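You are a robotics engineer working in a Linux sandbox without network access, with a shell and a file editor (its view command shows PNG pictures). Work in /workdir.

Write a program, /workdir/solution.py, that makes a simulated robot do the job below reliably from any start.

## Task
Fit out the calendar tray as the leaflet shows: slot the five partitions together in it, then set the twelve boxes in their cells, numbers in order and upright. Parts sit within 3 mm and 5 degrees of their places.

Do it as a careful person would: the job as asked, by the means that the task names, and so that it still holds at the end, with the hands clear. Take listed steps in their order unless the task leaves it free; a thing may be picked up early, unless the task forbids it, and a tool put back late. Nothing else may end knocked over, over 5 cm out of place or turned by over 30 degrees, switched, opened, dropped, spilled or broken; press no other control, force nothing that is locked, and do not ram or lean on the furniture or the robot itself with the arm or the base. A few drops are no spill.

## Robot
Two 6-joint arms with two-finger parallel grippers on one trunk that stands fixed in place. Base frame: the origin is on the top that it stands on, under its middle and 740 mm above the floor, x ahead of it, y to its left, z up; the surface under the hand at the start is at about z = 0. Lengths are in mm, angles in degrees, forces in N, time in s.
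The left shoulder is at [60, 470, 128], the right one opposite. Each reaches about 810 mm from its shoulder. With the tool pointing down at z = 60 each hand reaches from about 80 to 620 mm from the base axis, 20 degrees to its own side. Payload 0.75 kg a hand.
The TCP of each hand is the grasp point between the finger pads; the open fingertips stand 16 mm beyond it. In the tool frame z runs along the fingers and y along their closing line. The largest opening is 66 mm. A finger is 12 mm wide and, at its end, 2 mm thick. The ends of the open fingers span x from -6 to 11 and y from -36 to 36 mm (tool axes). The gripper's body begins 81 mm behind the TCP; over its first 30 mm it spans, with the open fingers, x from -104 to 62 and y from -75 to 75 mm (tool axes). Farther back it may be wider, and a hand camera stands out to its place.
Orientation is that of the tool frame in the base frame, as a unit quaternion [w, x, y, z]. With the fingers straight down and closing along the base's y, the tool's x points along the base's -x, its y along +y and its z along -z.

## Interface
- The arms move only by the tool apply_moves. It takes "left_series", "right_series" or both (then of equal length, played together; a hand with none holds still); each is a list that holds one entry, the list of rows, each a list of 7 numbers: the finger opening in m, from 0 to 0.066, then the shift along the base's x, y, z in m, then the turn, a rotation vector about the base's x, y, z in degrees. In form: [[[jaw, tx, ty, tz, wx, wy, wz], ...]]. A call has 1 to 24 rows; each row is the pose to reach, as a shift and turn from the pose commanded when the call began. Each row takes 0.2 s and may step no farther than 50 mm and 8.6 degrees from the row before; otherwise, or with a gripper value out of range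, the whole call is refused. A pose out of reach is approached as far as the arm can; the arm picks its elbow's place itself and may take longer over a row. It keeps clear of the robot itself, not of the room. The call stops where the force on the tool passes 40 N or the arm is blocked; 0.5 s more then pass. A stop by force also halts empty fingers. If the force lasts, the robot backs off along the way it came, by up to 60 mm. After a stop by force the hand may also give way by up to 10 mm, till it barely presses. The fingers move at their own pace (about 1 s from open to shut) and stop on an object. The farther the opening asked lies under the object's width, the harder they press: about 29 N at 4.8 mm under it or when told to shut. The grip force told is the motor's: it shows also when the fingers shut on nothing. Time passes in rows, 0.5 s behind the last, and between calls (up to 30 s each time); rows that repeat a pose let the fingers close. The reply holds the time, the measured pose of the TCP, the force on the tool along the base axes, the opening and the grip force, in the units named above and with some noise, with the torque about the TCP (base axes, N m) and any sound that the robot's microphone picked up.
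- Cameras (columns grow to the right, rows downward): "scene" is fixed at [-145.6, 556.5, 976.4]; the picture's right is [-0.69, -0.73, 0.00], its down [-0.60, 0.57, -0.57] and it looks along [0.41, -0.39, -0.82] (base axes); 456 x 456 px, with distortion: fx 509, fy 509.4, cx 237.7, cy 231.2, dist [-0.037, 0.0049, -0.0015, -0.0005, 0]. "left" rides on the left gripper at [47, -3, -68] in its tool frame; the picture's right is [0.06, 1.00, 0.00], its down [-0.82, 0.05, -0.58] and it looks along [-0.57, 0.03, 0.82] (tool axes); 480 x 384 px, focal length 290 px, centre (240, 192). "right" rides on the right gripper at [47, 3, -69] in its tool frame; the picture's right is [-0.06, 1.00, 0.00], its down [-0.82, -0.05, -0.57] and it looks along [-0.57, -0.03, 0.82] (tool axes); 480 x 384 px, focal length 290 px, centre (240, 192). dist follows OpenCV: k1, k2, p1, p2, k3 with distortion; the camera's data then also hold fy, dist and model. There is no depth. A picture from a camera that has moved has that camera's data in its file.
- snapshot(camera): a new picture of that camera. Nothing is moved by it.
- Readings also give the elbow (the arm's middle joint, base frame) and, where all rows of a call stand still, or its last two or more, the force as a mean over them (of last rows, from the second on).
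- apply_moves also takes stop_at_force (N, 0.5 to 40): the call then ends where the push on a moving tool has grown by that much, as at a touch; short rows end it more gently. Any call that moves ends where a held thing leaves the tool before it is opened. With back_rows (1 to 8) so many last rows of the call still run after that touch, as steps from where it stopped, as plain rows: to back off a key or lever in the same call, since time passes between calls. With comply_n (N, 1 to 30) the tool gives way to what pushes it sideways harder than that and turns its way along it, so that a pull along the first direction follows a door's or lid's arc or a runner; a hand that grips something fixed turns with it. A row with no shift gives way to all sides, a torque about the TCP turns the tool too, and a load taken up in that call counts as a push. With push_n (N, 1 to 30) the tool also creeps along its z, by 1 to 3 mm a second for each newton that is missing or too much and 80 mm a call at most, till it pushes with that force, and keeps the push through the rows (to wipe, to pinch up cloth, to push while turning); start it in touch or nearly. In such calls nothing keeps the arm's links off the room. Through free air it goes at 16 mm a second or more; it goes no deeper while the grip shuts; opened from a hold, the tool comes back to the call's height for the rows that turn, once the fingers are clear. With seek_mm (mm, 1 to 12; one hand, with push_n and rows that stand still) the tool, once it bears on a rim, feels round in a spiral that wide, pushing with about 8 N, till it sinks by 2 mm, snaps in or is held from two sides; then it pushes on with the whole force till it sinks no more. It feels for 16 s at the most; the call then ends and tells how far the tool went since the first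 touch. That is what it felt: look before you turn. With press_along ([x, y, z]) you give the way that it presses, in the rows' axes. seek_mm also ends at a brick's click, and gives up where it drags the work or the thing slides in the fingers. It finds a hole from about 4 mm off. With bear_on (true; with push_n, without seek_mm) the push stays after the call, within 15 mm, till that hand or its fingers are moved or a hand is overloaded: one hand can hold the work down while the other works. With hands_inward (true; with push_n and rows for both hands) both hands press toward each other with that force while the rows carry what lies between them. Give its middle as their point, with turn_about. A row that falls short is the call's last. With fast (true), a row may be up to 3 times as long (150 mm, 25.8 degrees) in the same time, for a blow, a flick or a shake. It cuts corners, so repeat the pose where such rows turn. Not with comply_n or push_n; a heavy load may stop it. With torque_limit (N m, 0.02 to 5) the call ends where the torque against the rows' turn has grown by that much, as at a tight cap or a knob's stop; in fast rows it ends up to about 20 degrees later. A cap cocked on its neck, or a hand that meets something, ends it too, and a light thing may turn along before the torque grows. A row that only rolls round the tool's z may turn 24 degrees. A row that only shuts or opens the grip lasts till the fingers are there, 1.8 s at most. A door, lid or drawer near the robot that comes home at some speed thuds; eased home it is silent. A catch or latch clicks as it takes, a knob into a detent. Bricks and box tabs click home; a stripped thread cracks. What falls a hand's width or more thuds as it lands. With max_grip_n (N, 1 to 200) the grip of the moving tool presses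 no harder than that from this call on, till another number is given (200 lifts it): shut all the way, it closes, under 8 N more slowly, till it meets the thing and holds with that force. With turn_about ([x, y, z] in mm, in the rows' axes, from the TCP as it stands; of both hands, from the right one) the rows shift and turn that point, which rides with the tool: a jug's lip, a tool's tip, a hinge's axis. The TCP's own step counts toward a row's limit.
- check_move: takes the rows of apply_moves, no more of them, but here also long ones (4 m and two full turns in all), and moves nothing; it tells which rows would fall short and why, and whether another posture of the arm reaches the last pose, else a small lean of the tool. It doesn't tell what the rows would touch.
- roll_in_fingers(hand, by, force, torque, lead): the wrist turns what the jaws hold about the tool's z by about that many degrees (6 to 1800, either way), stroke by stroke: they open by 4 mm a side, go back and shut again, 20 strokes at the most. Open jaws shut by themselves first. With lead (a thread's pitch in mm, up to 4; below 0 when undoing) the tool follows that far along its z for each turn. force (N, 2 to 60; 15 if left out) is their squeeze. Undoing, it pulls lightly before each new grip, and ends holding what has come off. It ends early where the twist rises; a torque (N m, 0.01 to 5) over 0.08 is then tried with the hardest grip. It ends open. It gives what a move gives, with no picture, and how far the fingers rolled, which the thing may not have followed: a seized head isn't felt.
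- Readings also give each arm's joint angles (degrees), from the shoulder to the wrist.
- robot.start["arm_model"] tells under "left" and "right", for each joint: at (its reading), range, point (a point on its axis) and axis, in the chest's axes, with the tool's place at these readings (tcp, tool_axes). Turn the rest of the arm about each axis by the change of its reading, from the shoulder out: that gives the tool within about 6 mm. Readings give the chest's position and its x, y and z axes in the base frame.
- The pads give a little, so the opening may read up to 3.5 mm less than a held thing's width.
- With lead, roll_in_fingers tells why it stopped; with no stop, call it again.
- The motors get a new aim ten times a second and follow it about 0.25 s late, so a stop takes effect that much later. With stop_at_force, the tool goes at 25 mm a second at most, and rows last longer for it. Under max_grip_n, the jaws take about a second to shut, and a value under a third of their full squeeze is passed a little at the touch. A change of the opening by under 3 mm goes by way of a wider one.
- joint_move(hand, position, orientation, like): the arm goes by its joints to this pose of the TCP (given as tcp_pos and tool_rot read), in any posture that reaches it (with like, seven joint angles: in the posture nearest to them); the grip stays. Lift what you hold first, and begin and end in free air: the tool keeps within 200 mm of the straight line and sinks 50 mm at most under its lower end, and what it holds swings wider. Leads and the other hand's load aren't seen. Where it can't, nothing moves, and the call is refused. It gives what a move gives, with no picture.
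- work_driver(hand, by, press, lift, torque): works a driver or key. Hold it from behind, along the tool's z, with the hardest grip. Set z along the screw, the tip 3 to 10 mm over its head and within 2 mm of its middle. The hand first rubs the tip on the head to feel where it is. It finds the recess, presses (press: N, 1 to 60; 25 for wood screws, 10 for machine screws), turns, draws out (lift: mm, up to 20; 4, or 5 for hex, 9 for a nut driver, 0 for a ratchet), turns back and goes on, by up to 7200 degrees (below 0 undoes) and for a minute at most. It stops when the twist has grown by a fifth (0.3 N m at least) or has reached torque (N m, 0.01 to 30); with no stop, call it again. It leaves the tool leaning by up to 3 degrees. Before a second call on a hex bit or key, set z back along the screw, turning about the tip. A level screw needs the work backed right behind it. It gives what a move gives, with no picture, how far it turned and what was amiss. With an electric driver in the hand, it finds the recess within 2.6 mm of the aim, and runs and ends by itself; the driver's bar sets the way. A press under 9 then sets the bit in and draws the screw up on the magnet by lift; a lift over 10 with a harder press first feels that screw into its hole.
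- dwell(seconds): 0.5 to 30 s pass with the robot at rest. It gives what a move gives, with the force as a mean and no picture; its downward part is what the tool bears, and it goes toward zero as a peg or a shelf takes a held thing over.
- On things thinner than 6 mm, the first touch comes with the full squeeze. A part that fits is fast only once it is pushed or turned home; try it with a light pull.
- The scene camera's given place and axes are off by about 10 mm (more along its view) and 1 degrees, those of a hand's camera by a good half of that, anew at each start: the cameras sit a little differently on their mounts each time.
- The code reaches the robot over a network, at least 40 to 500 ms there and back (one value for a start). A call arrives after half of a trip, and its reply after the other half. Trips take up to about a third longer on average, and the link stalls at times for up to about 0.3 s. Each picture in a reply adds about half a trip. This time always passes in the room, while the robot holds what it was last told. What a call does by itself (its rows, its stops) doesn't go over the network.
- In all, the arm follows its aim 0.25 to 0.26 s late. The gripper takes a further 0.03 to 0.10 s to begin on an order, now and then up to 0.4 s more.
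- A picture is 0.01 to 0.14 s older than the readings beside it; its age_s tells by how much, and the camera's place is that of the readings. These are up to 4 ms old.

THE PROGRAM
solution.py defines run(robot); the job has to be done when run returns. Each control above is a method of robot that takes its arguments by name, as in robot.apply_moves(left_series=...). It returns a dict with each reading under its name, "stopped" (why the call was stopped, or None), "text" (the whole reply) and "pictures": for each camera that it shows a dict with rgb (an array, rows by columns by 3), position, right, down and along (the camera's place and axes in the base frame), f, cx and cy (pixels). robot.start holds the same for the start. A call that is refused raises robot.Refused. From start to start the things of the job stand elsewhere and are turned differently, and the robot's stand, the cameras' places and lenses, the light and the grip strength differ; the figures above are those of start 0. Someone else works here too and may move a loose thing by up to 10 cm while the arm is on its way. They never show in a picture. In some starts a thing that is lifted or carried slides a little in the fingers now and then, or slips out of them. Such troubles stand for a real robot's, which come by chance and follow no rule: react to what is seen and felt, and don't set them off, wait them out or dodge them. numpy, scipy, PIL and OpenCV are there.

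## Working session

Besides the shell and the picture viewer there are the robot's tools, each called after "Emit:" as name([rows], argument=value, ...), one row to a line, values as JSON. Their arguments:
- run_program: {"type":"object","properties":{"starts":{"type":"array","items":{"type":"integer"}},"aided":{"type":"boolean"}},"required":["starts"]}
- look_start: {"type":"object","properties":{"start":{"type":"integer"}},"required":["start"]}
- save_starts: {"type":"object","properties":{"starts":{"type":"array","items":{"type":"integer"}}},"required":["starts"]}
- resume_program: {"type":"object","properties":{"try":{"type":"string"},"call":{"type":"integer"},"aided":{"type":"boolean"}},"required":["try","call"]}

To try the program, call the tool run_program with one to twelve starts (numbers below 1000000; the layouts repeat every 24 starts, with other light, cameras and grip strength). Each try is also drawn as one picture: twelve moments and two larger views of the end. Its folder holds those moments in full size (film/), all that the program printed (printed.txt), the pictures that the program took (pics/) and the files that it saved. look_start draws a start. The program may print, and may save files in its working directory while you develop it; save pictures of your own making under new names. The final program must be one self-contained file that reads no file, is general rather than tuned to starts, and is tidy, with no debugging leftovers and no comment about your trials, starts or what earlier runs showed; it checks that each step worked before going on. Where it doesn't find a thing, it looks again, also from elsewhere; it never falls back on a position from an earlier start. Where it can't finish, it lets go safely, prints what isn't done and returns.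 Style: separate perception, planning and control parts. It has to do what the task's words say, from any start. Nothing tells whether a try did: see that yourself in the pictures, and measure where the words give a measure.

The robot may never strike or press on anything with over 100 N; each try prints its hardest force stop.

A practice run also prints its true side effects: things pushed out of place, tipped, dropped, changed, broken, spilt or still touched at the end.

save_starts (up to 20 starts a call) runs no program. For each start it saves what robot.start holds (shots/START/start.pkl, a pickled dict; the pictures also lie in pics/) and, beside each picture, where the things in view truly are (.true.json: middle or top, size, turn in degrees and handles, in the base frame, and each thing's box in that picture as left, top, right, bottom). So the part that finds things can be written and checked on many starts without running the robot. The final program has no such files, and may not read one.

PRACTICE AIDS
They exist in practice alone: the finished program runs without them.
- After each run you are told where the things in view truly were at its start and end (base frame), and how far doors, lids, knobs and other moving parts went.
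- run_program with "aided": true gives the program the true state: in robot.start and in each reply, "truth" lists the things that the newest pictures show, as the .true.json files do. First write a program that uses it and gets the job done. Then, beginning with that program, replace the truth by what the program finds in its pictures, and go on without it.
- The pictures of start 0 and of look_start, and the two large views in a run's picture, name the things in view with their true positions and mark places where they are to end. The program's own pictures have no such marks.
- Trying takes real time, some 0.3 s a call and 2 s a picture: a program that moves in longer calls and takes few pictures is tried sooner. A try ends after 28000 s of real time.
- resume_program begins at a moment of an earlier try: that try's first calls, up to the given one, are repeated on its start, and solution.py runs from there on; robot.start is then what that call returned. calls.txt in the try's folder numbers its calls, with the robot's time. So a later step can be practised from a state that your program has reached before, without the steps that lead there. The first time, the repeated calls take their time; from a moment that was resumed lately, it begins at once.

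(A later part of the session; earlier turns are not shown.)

Emit:
run_program(starts=[3,4,6], aided=true)

```text
start 3: the program ran to its end; ended at 313 s after 192 calls; force stops 0; side effects: calendar long1 is still touched; calendar long0 does not stay where it was left; picture: runs/017_start3/film.png
truly, at the start (base frame, mm): long partition middle [441.0, 343.0, 21.0], turned -92.0 degrees; long partition middle [477.0, 342.0, 21.0], turned -92.0 degrees; short partition middle [414.0, -216.0, 21.0], turned -77.0 degrees; short partition middle [449.0, -208.0, 21.0], turned -77.0 degrees; short partition middle [484.0, -201.0, 21.0], turned -77.0 degrees; number one box middle [171.0, -229.0, 26.0], turned 44.0 degrees; number two box middle [196.0, 235.0, 26.0], turned -81.0 degrees; number three box middle [125.0, -346.0, 26.0], turned 91.0 degrees; number four box middle [133.0, 6.0, 26.0], turned -178.0 degrees; number five box middle [304.0, 284.0, 26.0], turned 75.0 degrees; number six box middle [304.0, -200.0, 26.0], turned 84.0 degrees; number seven box middle [197.0, 548.0, 26.0], turned -46.0 degrees; number eight box middle [220.0, 381.0, 26.0], turned -20.0 degrees; number nine box middle [447.0, -46.0, 26.0], turned -178.0 degrees; number ten box middle [364.0, 497.0, 26.0], turned -82.0 degrees; number eleven box middle [289.0, -347.0, 26.0], turned 96.0 degrees
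truly, at the end (base frame, mm): long partition middle [347.0, 70.0, 79.0], turned 90.0 degrees; long partition middle [300.0, 70.0, 92.0], turned 90.0 degrees; short partition middle [414.0, -216.0, 21.0], turned -77.0 degrees; short partition middle [449.0, -208.0, 21.0], turned -77.0 degrees; short partition middle [484.0, -201.0, 21.0], turned -77.0 degrees; number one box middle [171.0, -229.0, 26.0], turned 44.0 degrees; number two box middle [196.0, 235.0, 26.0], turned -81.0 degrees; number three box middle [125.0, -346.0, 26.0], turned 91.0 degrees; number four box middle [133.0, 6.0, 26.0], turned -178.0 degrees; number five box middle [304.0, 284.0, 26.0], turned 75.0 degrees; number six box middle [304.0, -200.0, 26.0], turned 84.0 degrees; number seven box middle [197.0, 548.0, 26.0], turned -46.0 degrees; number eight box middle [220.0, 381.0, 26.0], turned -20.0 degrees; number ten box middle [364.0, 497.0, 26.0], turned -82.0 degrees; number eleven box middle [289.0, -347.0, 26.0], turned 96.0 degrees; number twelve box middle [274.0, 478.0, 26.0], turned -6.0 degrees
out in the hand

During handling of the above exception, another exception occurred:

Traceback (most recent call last):
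  File "solution.py", line 1802, in dev_run
    try: body(j)
         ~~~~^^^
  File "solution.py", line 1821, in body
    except Trouble: j.recover()
                    ~~~~~~~~~^^
  File "solution.py", line 1652, in recover
    raise SystemExit("holding")
SystemExit: holding

free 16 calls 192 cpu 21 {'P0+': 4, 'P0-': 2, 'P1+': 2, 'P1-': 3, 'P2-': 1, 'P3-': 1, 'P4-': 1, 'P5-': 1}

start 4: the program ran to its end; ended at 1792 s after 785 calls; force stops 0; side effects: none; picture: runs/017_start4/film.png
truly, at the start (base frame, mm): long partition middle [411.0, 349.0, 21.0], turned -105.0 degrees; long partition middle [446.0, 339.0, 21.0], turned -105.0 degrees; short partition middle [447.0, -281.0, 21.0], turned -98.0 degrees; short partition middle [482.0, -287.0, 21.0], turned -98.0 degrees; short partition middle [518.0, -292.0, 21.0], turned -98.0 degrees; number one box middle [57.0, -327.0, 26.0], turned -39.0 degrees; number two box middle [278.0, 232.0, 26.0], turned 176.0 degrees; number three box middle [239.0, -246.0, 26.0], turned -102.0 degrees; number four box middle [259.0, -163.0, 26.0], turned 171.0 degrees; number five box middle [122.0, 53.0, 26.0], turned 140.0 degrees; number six box middle [300.0, -482.0, 26.0], turned 7.0 degrees; number seven box middle [339.0, 524.0, 26.0], turned -4.0 degrees; number eight box middle [181.0, -29.0, 26.0], turned -64.0 degrees; number nine box middle [107.0, -137.0, 26.0], turned 9.0 degrees; number ten box middle [212.0, 311.0, 26.0], turned -97.0 degrees; number eleven box middle [428.0, -415.0, 26.0], turned 81.0 degrees
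truly, at the end (base frame, mm): long partition middle [302.0, 21.0, 26.0], turned 90.0 degrees; long partition middle [349.0, 21.0, 26.0], turned 90.0 degrees; short partition middle [326.0, 79.0, 26.0], turned -180.0 degrees; short partition middle [326.0, 21.0, 26.0], turned -180.0 degrees; short partition middle [325.0, -38.0, 26.0], turned 180.0 degrees; number one box middle [377.0, 103.0, 36.0], turned -90.0 degrees; number two box middle [376.0, 50.0, 36.0], turned -90.0 degrees; number three box middle [377.0, -8.0, 36.0], turned -90.0 degrees; number four box middle [376.0, -62.0, 36.0], turned -90.0 degrees; number five box middle [122.0, 53.0, 26.0], turned 140.0 degrees; number six box middle [300.0, -482.0, 26.0], turned 7.0 degrees; number seven box middle [339.0, 524.0, 26.0], turned -4.0 degrees; number eight box middle [181.0, -29.0, 26.0], turned -64.0 degrees; number nine box middle [107.0, -137.0, 26.0], turned 9.0 degrees; number ten box middle [212.0, 311.0, 26.0], turned -97.0 degrees; number eleven box middle [428.0, -415.0, 26.0], turned 81.0 degrees
free 8 calls 785 cpu 53 {'B0+': 7, 'B0-': 1, 'B1+': 7, 'B1-': 2, 'P0+': 11, 'P0-': 4, 'P1+': 9, 'P1-': 4, 'P2+': 1, 'notthere': 1}

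start 6: the program ran to its end; ended at 1186 s after 711 calls; force stops 0; side effects: none; picture: runs/017_start6/film.png
truly, at the start (base frame, mm): long partition middle [451.0, 282.0, 21.0], turned -89.0 degrees; long partition middle [487.0, 283.0, 21.0], turned -89.0 degrees; short partition middle [344.0, -293.0, 21.0], turned -82.0 degrees; short partition middle [379.0, -288.0, 21.0], turned -82.0 degrees; short partition middle [415.0, -284.0, 21.0], turned -82.0 degrees; number one box middle [253.0, -298.0, 26.0], turned -99.0 degrees; number two box middle [236.0, 285.0, 26.0], turned 169.0 degrees; number three box middle [480.0, -79.0, 26.0], turned 34.0 degrees; number four box middle [141.0, -284.0, 26.0], turned -101.0 degrees; number five box middle [313.0, 272.0, 26.0], turned -47.0 degrees; number six box middle [350.0, -420.0, 26.0], turned -147.0 degrees; number seven box middle [293.0, 421.0, 26.0], turned 114.0 degrees; number eight box middle [275.0, 166.0, 26.0], turned -80.0 degrees; number nine box middle [233.0, -474.0, 26.0], turned 179.0 degrees; number ten box middle [144.0, 32.0, 26.0], turned -176.0 degrees; number eleven box middle [127.0, -112.0, 26.0], turned 31.0 degrees
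truly, at the end (base frame, mm): long partition middle [348.0, -30.0, 26.0], turned 90.0 degrees; long partition middle [301.0, -30.0, 26.0], turned 90.0 degrees; short partition middle [324.0, -89.0, 26.0], turned 180.0 degrees; short partition middle [324.0, -31.0, 26.0], turned 180.0 degrees; short partition middle [324.0, 28.0, 26.0], turned -180.0 degrees; number one box middle [374.0, 53.0, 36.0], turned -90.0 degrees; number two box middle [374.0, -1.0, 36.0], turned -90.0 degrees; number three box middle [374.0, -60.0, 36.0], turned -90.0 degrees; number four box middle [374.0, -114.0, 36.0], turned -90.0 degrees; number five box middle [313.0, 272.0, 26.0], turned -47.0 degrees; number six box middle [350.0, -420.0, 26.0], turned -147.0 degrees; number seven box middle [293.0, 421.0, 26.0], turned 114.0 degrees; number eight box middle [275.0, 166.0, 26.0], turned -80.0 degrees; number nine box middle [233.0, -474.0, 26.0], turned 179.0 degrees; number ten box middle [144.0, 32.0, 26.0], turned -176.0 degrees; number eleven box middle [127.0, -112.0, 26.0], turned 31.0 degrees
free 8 calls 711 cpu 51 {'B0+': 6, 'B0-': 2, 'B1+': 7, 'B1-': 2, 'P0+': 13, 'P0-': 2, 'P1+': 10, 'P1-': 1}
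```

```bash
cd /workdir; cat > dev/ins.py <<'E'
# one line per insertion: entry pose, pose after the entry path, at the end, and the second sight
import re,sys,glob,numpy as np
np.set_printoptions(linewidth=200,suppress=True,precision=1)
only='-f' in sys.argv
for d in sorted(glob.glob('/workdir/runs/'+sys.argv[1]+'*')):
    T=open(d+'/dev.txt').read().split('\n'); name=''
    V=lambda l,k:np.array(re.search(k+r' \[([^]]*)\]',l).group(1).split(),float)
    for i,l in enumerate(T):
        if l.startswith('=='): name=' '.join(l.split()[2:5])
        if 'follow 3 ' in l:
            seq=[]
            for m in T[i+1:]:
                if 'follow 3 ' in m or m.startswith('=='): break
                seq.append(m)
                if 'FAILED' in m: break
            rel=[m for m in seq if m.startswith('   [') and 'rel [' in m]; fail=[m for m in seq if 'FAILED' in m]; s2=[m for m in seq if 'follow 2 ' in m]
            if len(rel)<3 or (only and not fail): continue
            rel=[m for k,m in enumerate(rel) if k+1==len(rel) or True]
            f=lambda m:'%5.1f%5.1f%5.1f r%5.1f%5.1f%5.1f'%tuple(V(m,'rel'))
            print(d[-2:],re.search(r'\[(\d+)\]',l).group(1),name[:1]+name.split()[1][:2]+name.split()[2][0],'|',f(rel[1]),'|',f(rel[2]),'lag%5.1f'%V(rel[2],'miss')[2],'|',('z%5.1f F%3d'%(V(rel[4],'rel')[2],V(rel[4],'F')[2]) if len(rel)>4 else ''),'|',(f(s2[0]) if s2 else ''),fail[0].split('FAILED')[1][:12] if fail else '')
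E
python dev/ins.py 017 | cut -c1-170 | awk 'NR<=36 || /something|hasn|can.t/'
```

```text
t3 64 lpal |   1.5  0.2 44.9 r  0.3 -2.6 -0.2 |  -0.6  0.8 19.8 r -0.3 -0.2  0.1 lag  0.2 | z  0.2 F  5 |   0.4 -0.2  0.1 r -0.4 -0.1 -0.1 
t3 76 lpal |  -0.5  0.1 44.5 r  0.1  2.7 -0.1 |   0.1 -0.0 21.4 r  0.1 -0.3  0.0 lag  1.7 | z  0.5 F  4 |  -0.2 -0.1  0.1 r -0.2  0.2 -0.1 
t3 88 lpal |   0.4  1.8 45.9 r  0.2 -2.5  0.4 |   0.5  0.1 19.6 r -0.1 -0.2  0.2 lag -0.0 | z  0.3 F  4 |   0.8 -0.2  0.2 r  0.0 -0.2  0.0 
t3 100 lpal |   0.2 -0.1 45.3 r -0.1  2.8 -0.2 |  -0.3  0.2 19.9 r -0.0 -0.1  0.0 lag  0.3 | z  0.4 F  5 |   0.2 -0.0 -0.2 r -0.2 -0.0 -0.0 
t3 112 lpal |   1.0 -0.2 46.0 r -0.1 -2.9  0.2 |  -0.5  0.8 19.3 r  0.1 -0.2  0.2 lag -0.3 | z -0.1 F 10 |   0.7 -0.1 -0.3 r -0.3  0.0  0.0 
t3 142 lpal |   1.2 -0.6 44.9 r -0.1 -2.6 -0.3 |   0.1  0.8 19.6 r  0.1 -0.2  0.1 lag -0.0 | z  0.2 F  6 |   0.2  0.1  0.5 r  0.1 -0.3 -0.0 
t3 154 lpal |  -0.0 -0.8 44.7 r  0.1  2.5 -0.1 |   0.2  0.3 21.4 r  0.2 -0.2  0.1 lag  1.7 | z  7.4 F 18 |   something i
t4 62 lpal |   1.3  0.1 43.7 r -0.0 -2.7 -0.0 |  -0.2  1.2 20.6 r  0.0 -0.3 -0.1 lag  0.8 | z  0.1 F  5 |   0.2 -0.1  0.2 r -0.1 -0.2  0.1 
t4 74 lpal |  -0.7  0.3 45.0 r -0.1  2.8  0.0 |   1.6 -0.7 22.3 r  0.1 -0.4 -0.1 lag  2.5 | z 14.0 F 20 |   something i
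t4 84 lpal |   1.1 -0.1 44.7 r -0.2 -2.4 -0.0 |  -0.8  0.2 23.7 r -0.3 -0.4 -0.1 lag  3.9 |  |   something i
t4 93 lpal |  -0.8  0.1 46.0 r -0.1  2.5  0.2 |  -0.7  0.6 21.7 r  0.2  0.3  0.0 lag  2.3 | z  4.2 F  8 |   0.8  0.3  4.5 r -0.0 -2.3 -0.0  it hasn't g
t4 105 lpal |   1.2 -0.8 43.2 r -0.2 -2.4 -0.0 |  -0.8  0.7 23.0 r  0.1 -0.2 -0.2 lag  3.4 | z  5.7 F 11 |   1.1  0.3  6.0 r  0.2 -3.2 -0.0  it hasn't g
t4 119 lpal |   0.2  0.5 45.0 r  0.2 -2.5 -0.1 |  -0.7  0.8 20.6 r -0.1 -0.4 -0.1 lag  0.8 | z  0.0 F 11 |   0.4 -0.1 -0.2 r  0.1  0.1  0.1 
t4 149 lpal |   1.3 -0.1 44.2 r  0.1 -2.7 -0.2 |   0.7 -0.5 20.9 r -0.2 -0.0  0.0 lag  1.3 | z -0.3 F  4 |  -0.4  0.2  0.1 r -0.3 -0.1  0.0 
t4 161 lpal |  -1.2 -0.2 44.5 r -0.2  2.9 -0.1 |   1.1 -0.8 22.1 r  0.3 -0.0  0.0 lag  2.5 | z  0.1 F  5 |  -0.4  0.2  0.1 r -0.1 -0.1 -0.0 
t4 173 lpal |   0.1 -0.8 45.4 r -0.1 -2.6  0.2 |   0.7 -0.5 21.1 r -0.1 -0.3 -0.1 lag  1.3 | z -0.3 F  4 |  -0.3  0.4  0.3 r -0.2 -0.0 -0.0 
t4 185 lpal |  -1.3 -0.8 44.8 r -0.2  2.9  0.0 |   1.0 -0.6 24.0 r -0.0 -0.1  0.0 lag  4.3 | z  0.1 F  5 |  -0.1  0.4  0.5 r -0.3  0.1 -0.0 
t4 197 lpal |  -0.2  0.9 44.0 r  0.2 -2.7  0.1 |  -0.5  1.2 26.1 r  0.0 -0.5  0.3 lag  6.3 | z 12.5 F 20 |   something i
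t4 207 lpal |  -0.7 -0.5 43.8 r -0.1  2.5 -0.1 |   0.8 -0.6 20.8 r -0.1 -0.0  0.1 lag  1.1 | z  0.5 F  0 |  -0.3  0.2  1.1 r -0.2 -0.4 -0.1 
t4 238 spar |   0.9 -0.5 38.4 r -0.3 -3.5  0.3 |  -0.5  0.7 21.2 r  0.3  0.0 -0.0 lag  1.6 | z -0.4 F  4 |   0.5  0.3  0.2 r -0.1 -0.2 -0.1 
t4 250 spar |  -0.4  1.5 44.6 r  0.1  3.6  0.0 |  -0.1 -0.7 20.9 r  0.1 -0.0 -0.0 lag  1.3 | z  0.1 F  8 |   0.4  0.3  1.9 r -0.3 -1.5  0.1 
t4 262 spar |   0.2 -0.1 43.9 r -0.2 -3.8  0.1 |   0.1  0.6 18.5 r -0.0  0.1  0.1 lag -1.1 | z -0.6 F 12 |   0.5  0.1  0.1 r -0.3 -0.1 -0.1 
t4 274 spar |   1.0  0.1 42.3 r -0.4 -3.7  0.0 |  -0.3  0.1 21.9 r  0.1 -0.3  0.0 lag  2.0 | z  0.1 F  3 |   0.5  0.3  0.3 r  0.1  0.2 -0.1  something i
t4 288 spar |   0.3 -1.8 37.6 r -0.6 -3.5  0.2 |  -0.5 -0.2 23.9 r -0.1 -0.2  0.0 lag  4.1 | z  1.2 F  3 |   0.7  0.2  1.7 r -0.0 -0.2  0.1 
t4 322 spar |   0.7  0.4 45.6 r -0.0 -3.7  0.0 |  -0.0 -0.4 21.6 r -0.1 -0.4 -0.1 lag  1.9 | z  0.9 F  4 |   0.1  0.1  0.3 r -0.1 -0.0 -0.0 
t4 334 spar |  -1.4 -0.5 45.2 r -0.3  3.8  0.1 |   0.1 -0.6 23.0 r  0.1 -0.1 -0.1 lag  3.4 | z -0.5 F  4 |  -0.1 -0.0 -0.1 r -0.1 -0.1  0.0 
t4 346 spar |   0.3  0.5 46.5 r  0.1 -3.7 -0.0 |  -0.2 -0.4 22.1 r -0.1 -0.1 -0.2 lag  2.5 | z  0.5 F  4 |   0.0  0.1 -0.0 r -0.1 -0.1  0.0 
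t4 358 spar |  -0.8 -0.5 44.6 r -0.2  3.6 -0.3 |   0.1 -0.2 22.2 r  0.4  0.1 -0.1 lag  2.7 | z  0.1 F  3 |  -0.8 -0.0  0.1 r -0.1  0.1  0.0 
t4 370 spar |   0.6  0.7 45.9 r  0.2 -3.9 -0.3 |  -0.9 -0.4 21.3 r -0.2  0.1 -0.1 lag  1.7 | z -0.5 F  4 |  -0.2  0.0 -0.1 r  0.0 -0.0 -0.0 
t4 403 spar |   2.5 -1.0 45.5 r -0.2 -3.9 -0.1 |  -0.4 -0.5 18.5 r  0.2  0.1 -0.2 lag -1.0 | z -0.3 F  6 |   0.6  0.0  0.1 r  0.6  0.2 -0.2 
t4 415 spar |  -0.1  0.3 45.0 r -0.1  3.6  0.2 |  -0.0  0.1 21.9 r  0.6 -0.3 -0.0 lag  2.4 | z -0.2 F  3 |  -0.2  0.2  0.1 r  0.2  0.1 -0.0 
t4 427 spar |   1.6 -0.5 45.7 r  0.1 -3.9 -0.4 |   0.1 -0.1 19.9 r -0.1 -0.3 -0.0 lag  0.2 | z -0.1 F  5 |   0.1  0.3 -1.1 r  0.3 -1.2 -0.1 
t4 439 spar |  -0.6  1.1 45.6 r  0.0  3.5  0.1 |   1.0  1.6 29.9 r  1.0 -0.3 -0.3 lag 10.5 |  |   something i
t4 447 spar |   0.4 -0.5 45.8 r -0.2 -4.0 -0.3 |  -0.3  0.1 18.3 r  0.2 -0.0  0.1 lag -1.2 | z -0.5 F  7 |   0.4  0.2  0.0 r  0.6  0.1 -0.0 
t4 476 b1r |   0.1  1.4  8.9 r  0.2 -0.0 -0.2 |   0.2 -0.3  0.3 r  0.2  0.1 -0.1 lag  2.3 |  |  
t4 499 b1l |  -1.3  0.4 42.1 r -4.6  5.3  0.1 |   0.5 -0.7 20.5 r -0.0 -0.2  0.0 lag  2.5 | z  0.9 F  8 |   1.2 -0.9  0.5 r -1.1 -0.0  0.1 
t4 611 b2l |  -1.0 -0.6 37.9 r -4.9  4.7  0.1 |  -0.7  0.1 19.0 r  0.1 -0.1 -0.2 lag  1.0 | z  1.9 F 10 |   1.0  0.3  2.6 r -0.1  0.8 -0.5  it hasn't g
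t4 623 b2l |   1.2  0.3 42.0 r  4.8 -4.3 -0.1 |   0.2  0.0 18.0 r -0.0 -0.2 -0.0 lag -0.1 | z  1.8 F  9 |   0.9  0.3  2.9 r -0.2  1.1 -0.1  it hasn't g
t6 86 lpal |   0.3 -0.1 45.3 r  0.0 -2.8  0.2 |   0.2  0.0 20.0 r  0.1 -0.1  0.0 lag  0.4 | z  4.2 F  5 |  -0.6  0.2  3.8 r  0.2  1.8 -0.1  it hasn't g
t6 110 lpal |   1.1  1.4 48.1 r  0.2 -2.9 -0.0 |   0.4  0.4 22.6 r  0.1 -0.4 -0.1 lag  2.9 | z  4.1 F  5 |  -0.5  0.2  3.9 r  0.1  2.0 -0.0  it hasn't g
t6 243 spar |  -1.4 -0.1 44.1 r  0.0  3.9 -0.2 |   1.3  0.4 23.1 r  0.3 -0.2  0.3 lag  3.6 | z  3.2 F  3 |   0.6  1.1  3.8 r -0.1  0.2 -0.0  it hasn't g
t6 534 b2l |   1.1  0.5 42.8 r  5.0 -4.2  0.0 |   1.6  0.3 19.0 r  0.1 -0.5 -0.1 lag  1.0 | z  1.5 F  6 |   0.2 -0.8  0.7 r -1.4 -1.1 -0.3  something i
t6 661 b4r |   0.0  1.6 44.8 r  5.0  5.3  0.2 |  -0.9  0.3 19.8 r  0.2  0.4 -0.1 lag  1.9 | z  2.0 F  9 |  -1.5 -1.4  1.6 r -0.7  1.9  0.1  it hasn't g
t6 687 b4r |  -0.8  1.3 44.6 r  5.0  5.5 -0.2 |  -0.4  0.8 19.2 r  0.2  0.1  0.1 lag  1.2 | z  2.5 F  7 |  -1.5 -0.5  1.9 r -0.1  2.0  0.1  it hasn't g
```

```bash
cd /workdir; ls; wc -l src/*.py dev/*.py; cat src/a_math.py src/b_models.py
```

```text
dev
pics
runs
shots
solution.py
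src
start0
view
   106 src/a_math.py
   141 src/b_models.py
   338 src/c_fit.py
   199 src/d_find.py
    85 src/e_calibration.py
   146 src/e_world.py
    74 src/f_kinematics.py
   212 src/g_planning.py
   157 src/h_control.py
   223 src/i_job.py
    28 dev/ba.py
    37 dev/base.py
    11 dev/crop.py
    48 dev/ctl0.py
    24 dev/e1.py
    17 dev/e10.py
    28 dev/e2.py
    24 dev/e3.py
    18 dev/e4.py
    35 dev/e5.py
    67 dev/e6.py
    17 dev/e7.py
     6 dev/e8.py
    15 dev/e9.py
     4 dev/ed.py
     1 dev/full.py
    65 dev/hooks.py
    20 dev/ins.py
    19 dev/jd.py
    30 dev/job0.py
    60 dev/job1.py
    23 dev/kin.py
    42 dev/lib.py
    13 dev/mont.py
    12 dev/montage.py
    20 dev/off.py
    16 dev/plot.py
    12 dev/rd.py
    24 dev/scatter.py
    78 dev/shapes0.py
    31 dev/t1.py
    35 dev/t10.py
    19 dev/t11.py
    38 dev/t12.py
    39 dev/t13.py
    28 dev/t14.py
    15 dev/t15.py
    25 dev/t16.py
    13 dev/t17.py
    16 dev/t18.py
    12 dev/t19.py
    13 dev/t2.py
    24 dev/t20.py
    14 dev/t21.py
    12 dev/t22.py
    13 dev/t23.py
     9 dev/t24.py
    10 dev/t25.py
    14 dev/t26.py
    10 dev/t27.py
    31 dev/t3.py
    19 dev/t4.py
    16 dev/t5.py
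    38 dev/t6.py
    50 dev/t7.py
    18 dev/t8.py
    12 dev/t9.py
    29 dev/tab.py
    23 dev/viz.py
    59 dev/wrap.py
  3180 total
import itertools
import math
from collections import Counter, namedtuple
from functools import cached_property

import cv2
import numpy as np
from scipy.spatial.transform import Rotation

# =====================================================================================
# Poses: 4 x 4 matrices, lengths in mm, angles in degrees
# =====================================================================================

RAD = math.pi / 180


def rotation(rotvec):
    return cv2.Rodrigues(np.asarray(rotvec, float) * RAD)[0]


def rotvec_of(matrix):
    return Rotation.from_matrix(matrix[:3, :3]).as_rotvec(degrees=True)


def pose(position=(0, 0, 0), turn=None):
    result = np.eye(4)
    result[:3, 3] = position
    if turn is not None:
        result[:3, :3] = turn
    return result


def flat_pose(x, y, z, yaw):
    return pose((x, y, z), rotation((0, 0, yaw)))


def inverse(p):
    return pose(-p[:3, :3].T @ p[:3, 3], p[:3, :3].T)


def apply(p, points):
    return np.asarray(points, float) @ p[:3, :3].T + p[:3, 3]


def nudged(p, step):
    """The pose after a small step (shift, rotation vector) in its own axes."""
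    return p @ pose(step[:3], rotation(step[3:]))


def shifted(p, shift):
    """The pose, or the poses, after a shift along the base's axes."""
    return pose(shift) @ p


def raised(p, height):
    return shifted(p, (0, 0, height))


def turned_about(point, rotvec):
    return pose(point, rotation(rotvec)) @ pose(-np.asarray(point, float))


def difference(a, b):
    """The shift and the turn, both in the base's axes, that lead from pose a to pose b."""
    return np.r_[b[:3, 3] - a[:3, 3], rotvec_of(b[:3, :3] @ a[:3, :3].T)]


def displaced(p, change):
    return pose(p[:3, 3] + change[:3], rotation(change[3:]) @ p[:3, :3])


def step_between(a, b):
    """The step in a's axes that leads from pose a to pose b."""
    relative = inverse(a) @ b
    return np.r_[relative[:3, 3], rotvec_of(relative)]


def step_transfer(relative):
    """Maps a step of one frame to the same motion seen in a frame placed at `relative` in it."""
    turn, (x, y, z) = relative[:3, :3].T, relative[:3, 3]
    result = np.zeros((6, 6))
    result[:3, :3] = result[3:, 3:] = turn
    result[:3, 3:] = turn @ np.array([[0, z, -y], [-z, 0, x], [y, -x, 0]]) * RAD
    return result


def yaw_of(p):
    return math.degrees(math.atan2(p[1, 0], p[0, 0]))


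def tilt_of(p):
    return math.degrees(math.acos(np.clip(p[2, 2], -1, 1)))


def wrapped(angle):
    return (angle + 180) % 360 - 180


def unit(vectors):
    vectors = np.asarray(vectors, float)
    return vectors / np.maximum(np.linalg.norm(vectors, axis=-1, keepdims=True), 1e-9)


def spread(*sigmas):
    """A covariance matrix from standard deviations."""
    return np.diag(np.square(np.array(sigmas, float)))


# =====================================================================================
# The kit as the leaflet shows it, and the hand, as sets of convex solids
# =====================================================================================

# Each material's log brightness, red against blue, and green against both.
MATERIALS = np.array([(5.03, 0.56, 0.09), (4.00, 0.05, -0.01), (5.05, 0.35, 0.08), (4.85, 0.22, 0.01),
                      (4.40, 0.98, -0.43), (4.35, -0.02, 0.36), (4.50, -0.50, -0.06), (5.30, 0.13, 0.02),
                      (4.80, 0.30, 0.00)], np.float32)
WOOD, BLACK, CREAM, GREY, RED, GREEN, BLUE, WHITE, UNKNOWN = range(len(MATERIALS))

# The tray's frame lies on the table under its middle: x along the rows, y toward the first row.
FLOOR = 8.6
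CARD, CARD_HEIGHT = 3.0, 32.0
RIM = FLOOR + CARD_HEIGHT + 1.6
INSIDE = np.array([213.0, 150.0])
SLOT, LEAD_IN = 3.9, (1.9, 3.0)
LONG_GROOVES, SHORT_GROOVES = (23.5, -23.5), (-59.0, 0.0, 59.0)
COLUMNS = ((-83.5, 44), (-29.5, 54), (29.5, 54), (83.5, 44))
ROWS = ((50, 48), (0, 42), (-50, 48))
BOX_COLOURS = (RED, GREEN, BLUE, WHITE, WHITE, RED, GREEN, BLUE, GREEN, WHITE, RED, BLUE)
BOX_HEIGHT, KNOB_TOP, KNOB_RADIUS, KNOB_AT = 33.2, 51.0, 7.0, 9.0
RACK_FLOOR, RACK_PITCH = 5.0, 36.0

FINGERTIP = np.array([3.6, 0.0, 16.0])
WIDEST = 66.0

Solid = namedtuple("Solid", "corners edges normals offsets material")


class Kind:
    def __init__(self, name, size, colour, shape):
        self.name, self.size, self.colour, self.shape = name, np.array(size), colour, shape


class Seat:
    """A kind of part's place, in the tray's frame."""

    def __init__(self, kind, placed):
        self.kind, self.pose = kind, placed


def loft(lower, upper, material):
    """The convex solid between two parallel rings of corners."""
    rings = np.array([lower, upper], float)
    following = np.roll(rings, -1, axis=1)
    edges = np.concatenate([np.stack([rings, following], 2).reshape(-1, 2, 3), rings.transpose(1, 0, 2)])
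    sides = following[0] - rings[0]
    cap = np.cross(sides[0], sides[1])
    normals = unit(np.vstack([np.cross(sides, rings[1] - rings[0]), cap, cap]))
    anchors = np.vstack([rings[0], rings[:, 0]])
    normals *= np.sign(np.sum(normals * (anchors - rings.mean((0, 1))), 1))[:, None]
    return Solid(rings.reshape(-1, 3), edges, normals, np.sum(normals * anchors, 1), material)


def prism(outline, extent, axes, material):
    """A convex outline in the first two of `axes`, drawn out along the third."""
    rings = np.zeros((2, len(outline), 3))
    rings[:, :, axes[:2]] = outline
    rings[:, :, axes[2]] = np.reshape(extent, (2, 1))
    return loft(*rings, material)


def rectangle(xs, ys, z):
    return [(xs[0], ys[0], z), (xs[1], ys[0], z), (xs[1], ys[1], z), (xs[0], ys[1], z)]


def block(xs, ys, zs, material):
    return loft(rectangle(xs, ys, zs[0]), rectangle(xs, ys, zs[1]), material)


def teeth(length, slots, root, tip):
    """Outlines of the pieces between slots that open, with a lead-in, at the height `tip`."""
    ends = [-length / 2, *(slot + side * SLOT / 2 for slot in sorted(slots) for side in (-1, 1)), length / 2]
    knee = tip - math.copysign(LEAD_IN[1], tip - root)
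    for i in range(0, len(ends), 2):
        a, b = ends[i:i + 2]
        left = [(a + LEAD_IN[0], tip), (a, knee)] if i else [(a, tip)]
        right = [(b, knee), (b - LEAD_IN[0], tip)] if i + 2 < len(ends) else [(b, tip)]
        yield [(a, root), (b, root), *right, *left]


def tray_shape():
    (a, b), top = INSIDE / 2, FLOOR + CARD_HEIGHT
    (liner_a, liner_b), (wall_a, wall_b), (nest_a, nest_b) = (INSIDE / 2 + k * CARD for k in (1, 2, 6))
    solids = [block((-liner_a, liner_a), (-liner_b, liner_b), (0, FLOOR), BLACK)]
    for k in (-1, 1):
        solids += [block((-wall_a, wall_a), (k * liner_b, k * wall_b), (0, RIM), BLACK),
                   block((k * liner_a, k * wall_a), (-liner_b, liner_b), (0, RIM), BLACK),
                   block((-nest_a, nest_a), (k * wall_b, k * nest_b), (0, 17), UNKNOWN),
                   block((k * wall_a, k * nest_a), (-wall_b, wall_b), (0, 17), UNKNOWN)]
        solids += [prism(tooth, (k * b, k * liner_b), [0, 2, 1], CREAM)
                   for tooth in teeth(2 * liner_a, SHORT_GROOVES, FLOOR, top)]
        solids += [prism(tooth, (k * a, k * liner_a), [1, 2, 0], CREAM)
                   for tooth in teeth(2 * b, LONG_GROOVES, FLOOR, top)]
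    return solids


def partition_kind(name, span, slots, slots_up):
    """A partition's frame lies under the middle of its lower edge, x along it."""
    length, faces = span + 2 * CARD - 1, (-CARD / 2, CARD / 2)
    spine, tip = (0, CARD_HEIGHT) if slots_up else (CARD_HEIGHT, 0)
    shape = [block((-length / 2, length / 2), faces, (spine, CARD_HEIGHT / 2), GREY)]
    shape += [prism(tooth, faces, [0, 2, 1], GREY) for tooth in teeth(length, slots, CARD_HEIGHT / 2, tip)]
    return Kind(name, (length, CARD, CARD_HEIGHT), GREY, shape)


def box_kind(index):
    """A box's frame lies under its middle, y toward the top of its number, where the knob is."""
    width, depth, colour = COLUMNS[index % 4][1], ROWS[index // 4][1], BOX_COLOURS[index]
    angles = np.arange(16) * math.pi / 8
    knob = np.c_[np.cos(angles), np.sin(angles)] * KNOB_RADIUS + (0, KNOB_AT)
    shape = [block((-width / 2, width / 2), (-depth / 2, depth / 2), (0, BOX_HEIGHT), colour),
             prism(knob, (BOX_HEIGHT + 4, KNOB_TOP - 2), [0, 1, 2], WOOD)]
    return Kind(f"box {index + 1}", (width, depth, BOX_HEIGHT), colour, shape)


def finger_shape(opening):
    """The two fingers in the tool's frame."""
    return [loft(rectangle((-1.4, 8.6), side * (opening / 2 + np.array([0, 1.8])), FINGERTIP[2]),
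                 rectangle((-24.7, 21.8), side * (opening / 2 + np.array([6.35, 30.45])), -50), BLACK)
            for side in (-1, 1)]


def finger_mounts(opening):
    """What carries the fingers, as far as the hand's own camera sees it."""
    return [block((-25, 22), (side * (opening / 2 + 4), side * 80), (-52, -38.5), UNKNOWN) for side in (-1, 1)]


GRIPPER_BODY = [block((-104, 62), (-75, 75), (-150, -81), UNKNOWN), block((-45, 45), (-45, 45), (-240, -150), UNKNOWN)]
TRAY = tray_shape()
LEAFLET = [block((-210, 210), (0, 2), (0, 297), WHITE)]
LONG = partition_kind("long partition", INSIDE[0], SHORT_GROOVES, slots_up=True)
SHORT = partition_kind("short partition", INSIDE[1], LONG_GROOVES, slots_up=False)
BOXES = [box_kind(index) for index in range(12)]

# What goes where in the tray's frame, in the leaflet's order.
SEATS = ([Seat(LONG, flat_pose(0, y, FLOOR, 0)) for y in LONG_GROOVES]
         + [Seat(SHORT, flat_pose(x, 0, FLOOR, 90)) for x in SHORT_GROOVES]
         + [Seat(kind, flat_pose(COLUMNS[i % 4][0], ROWS[i // 4][0], FLOOR, 0)) for i, kind in enumerate(BOXES)])
```

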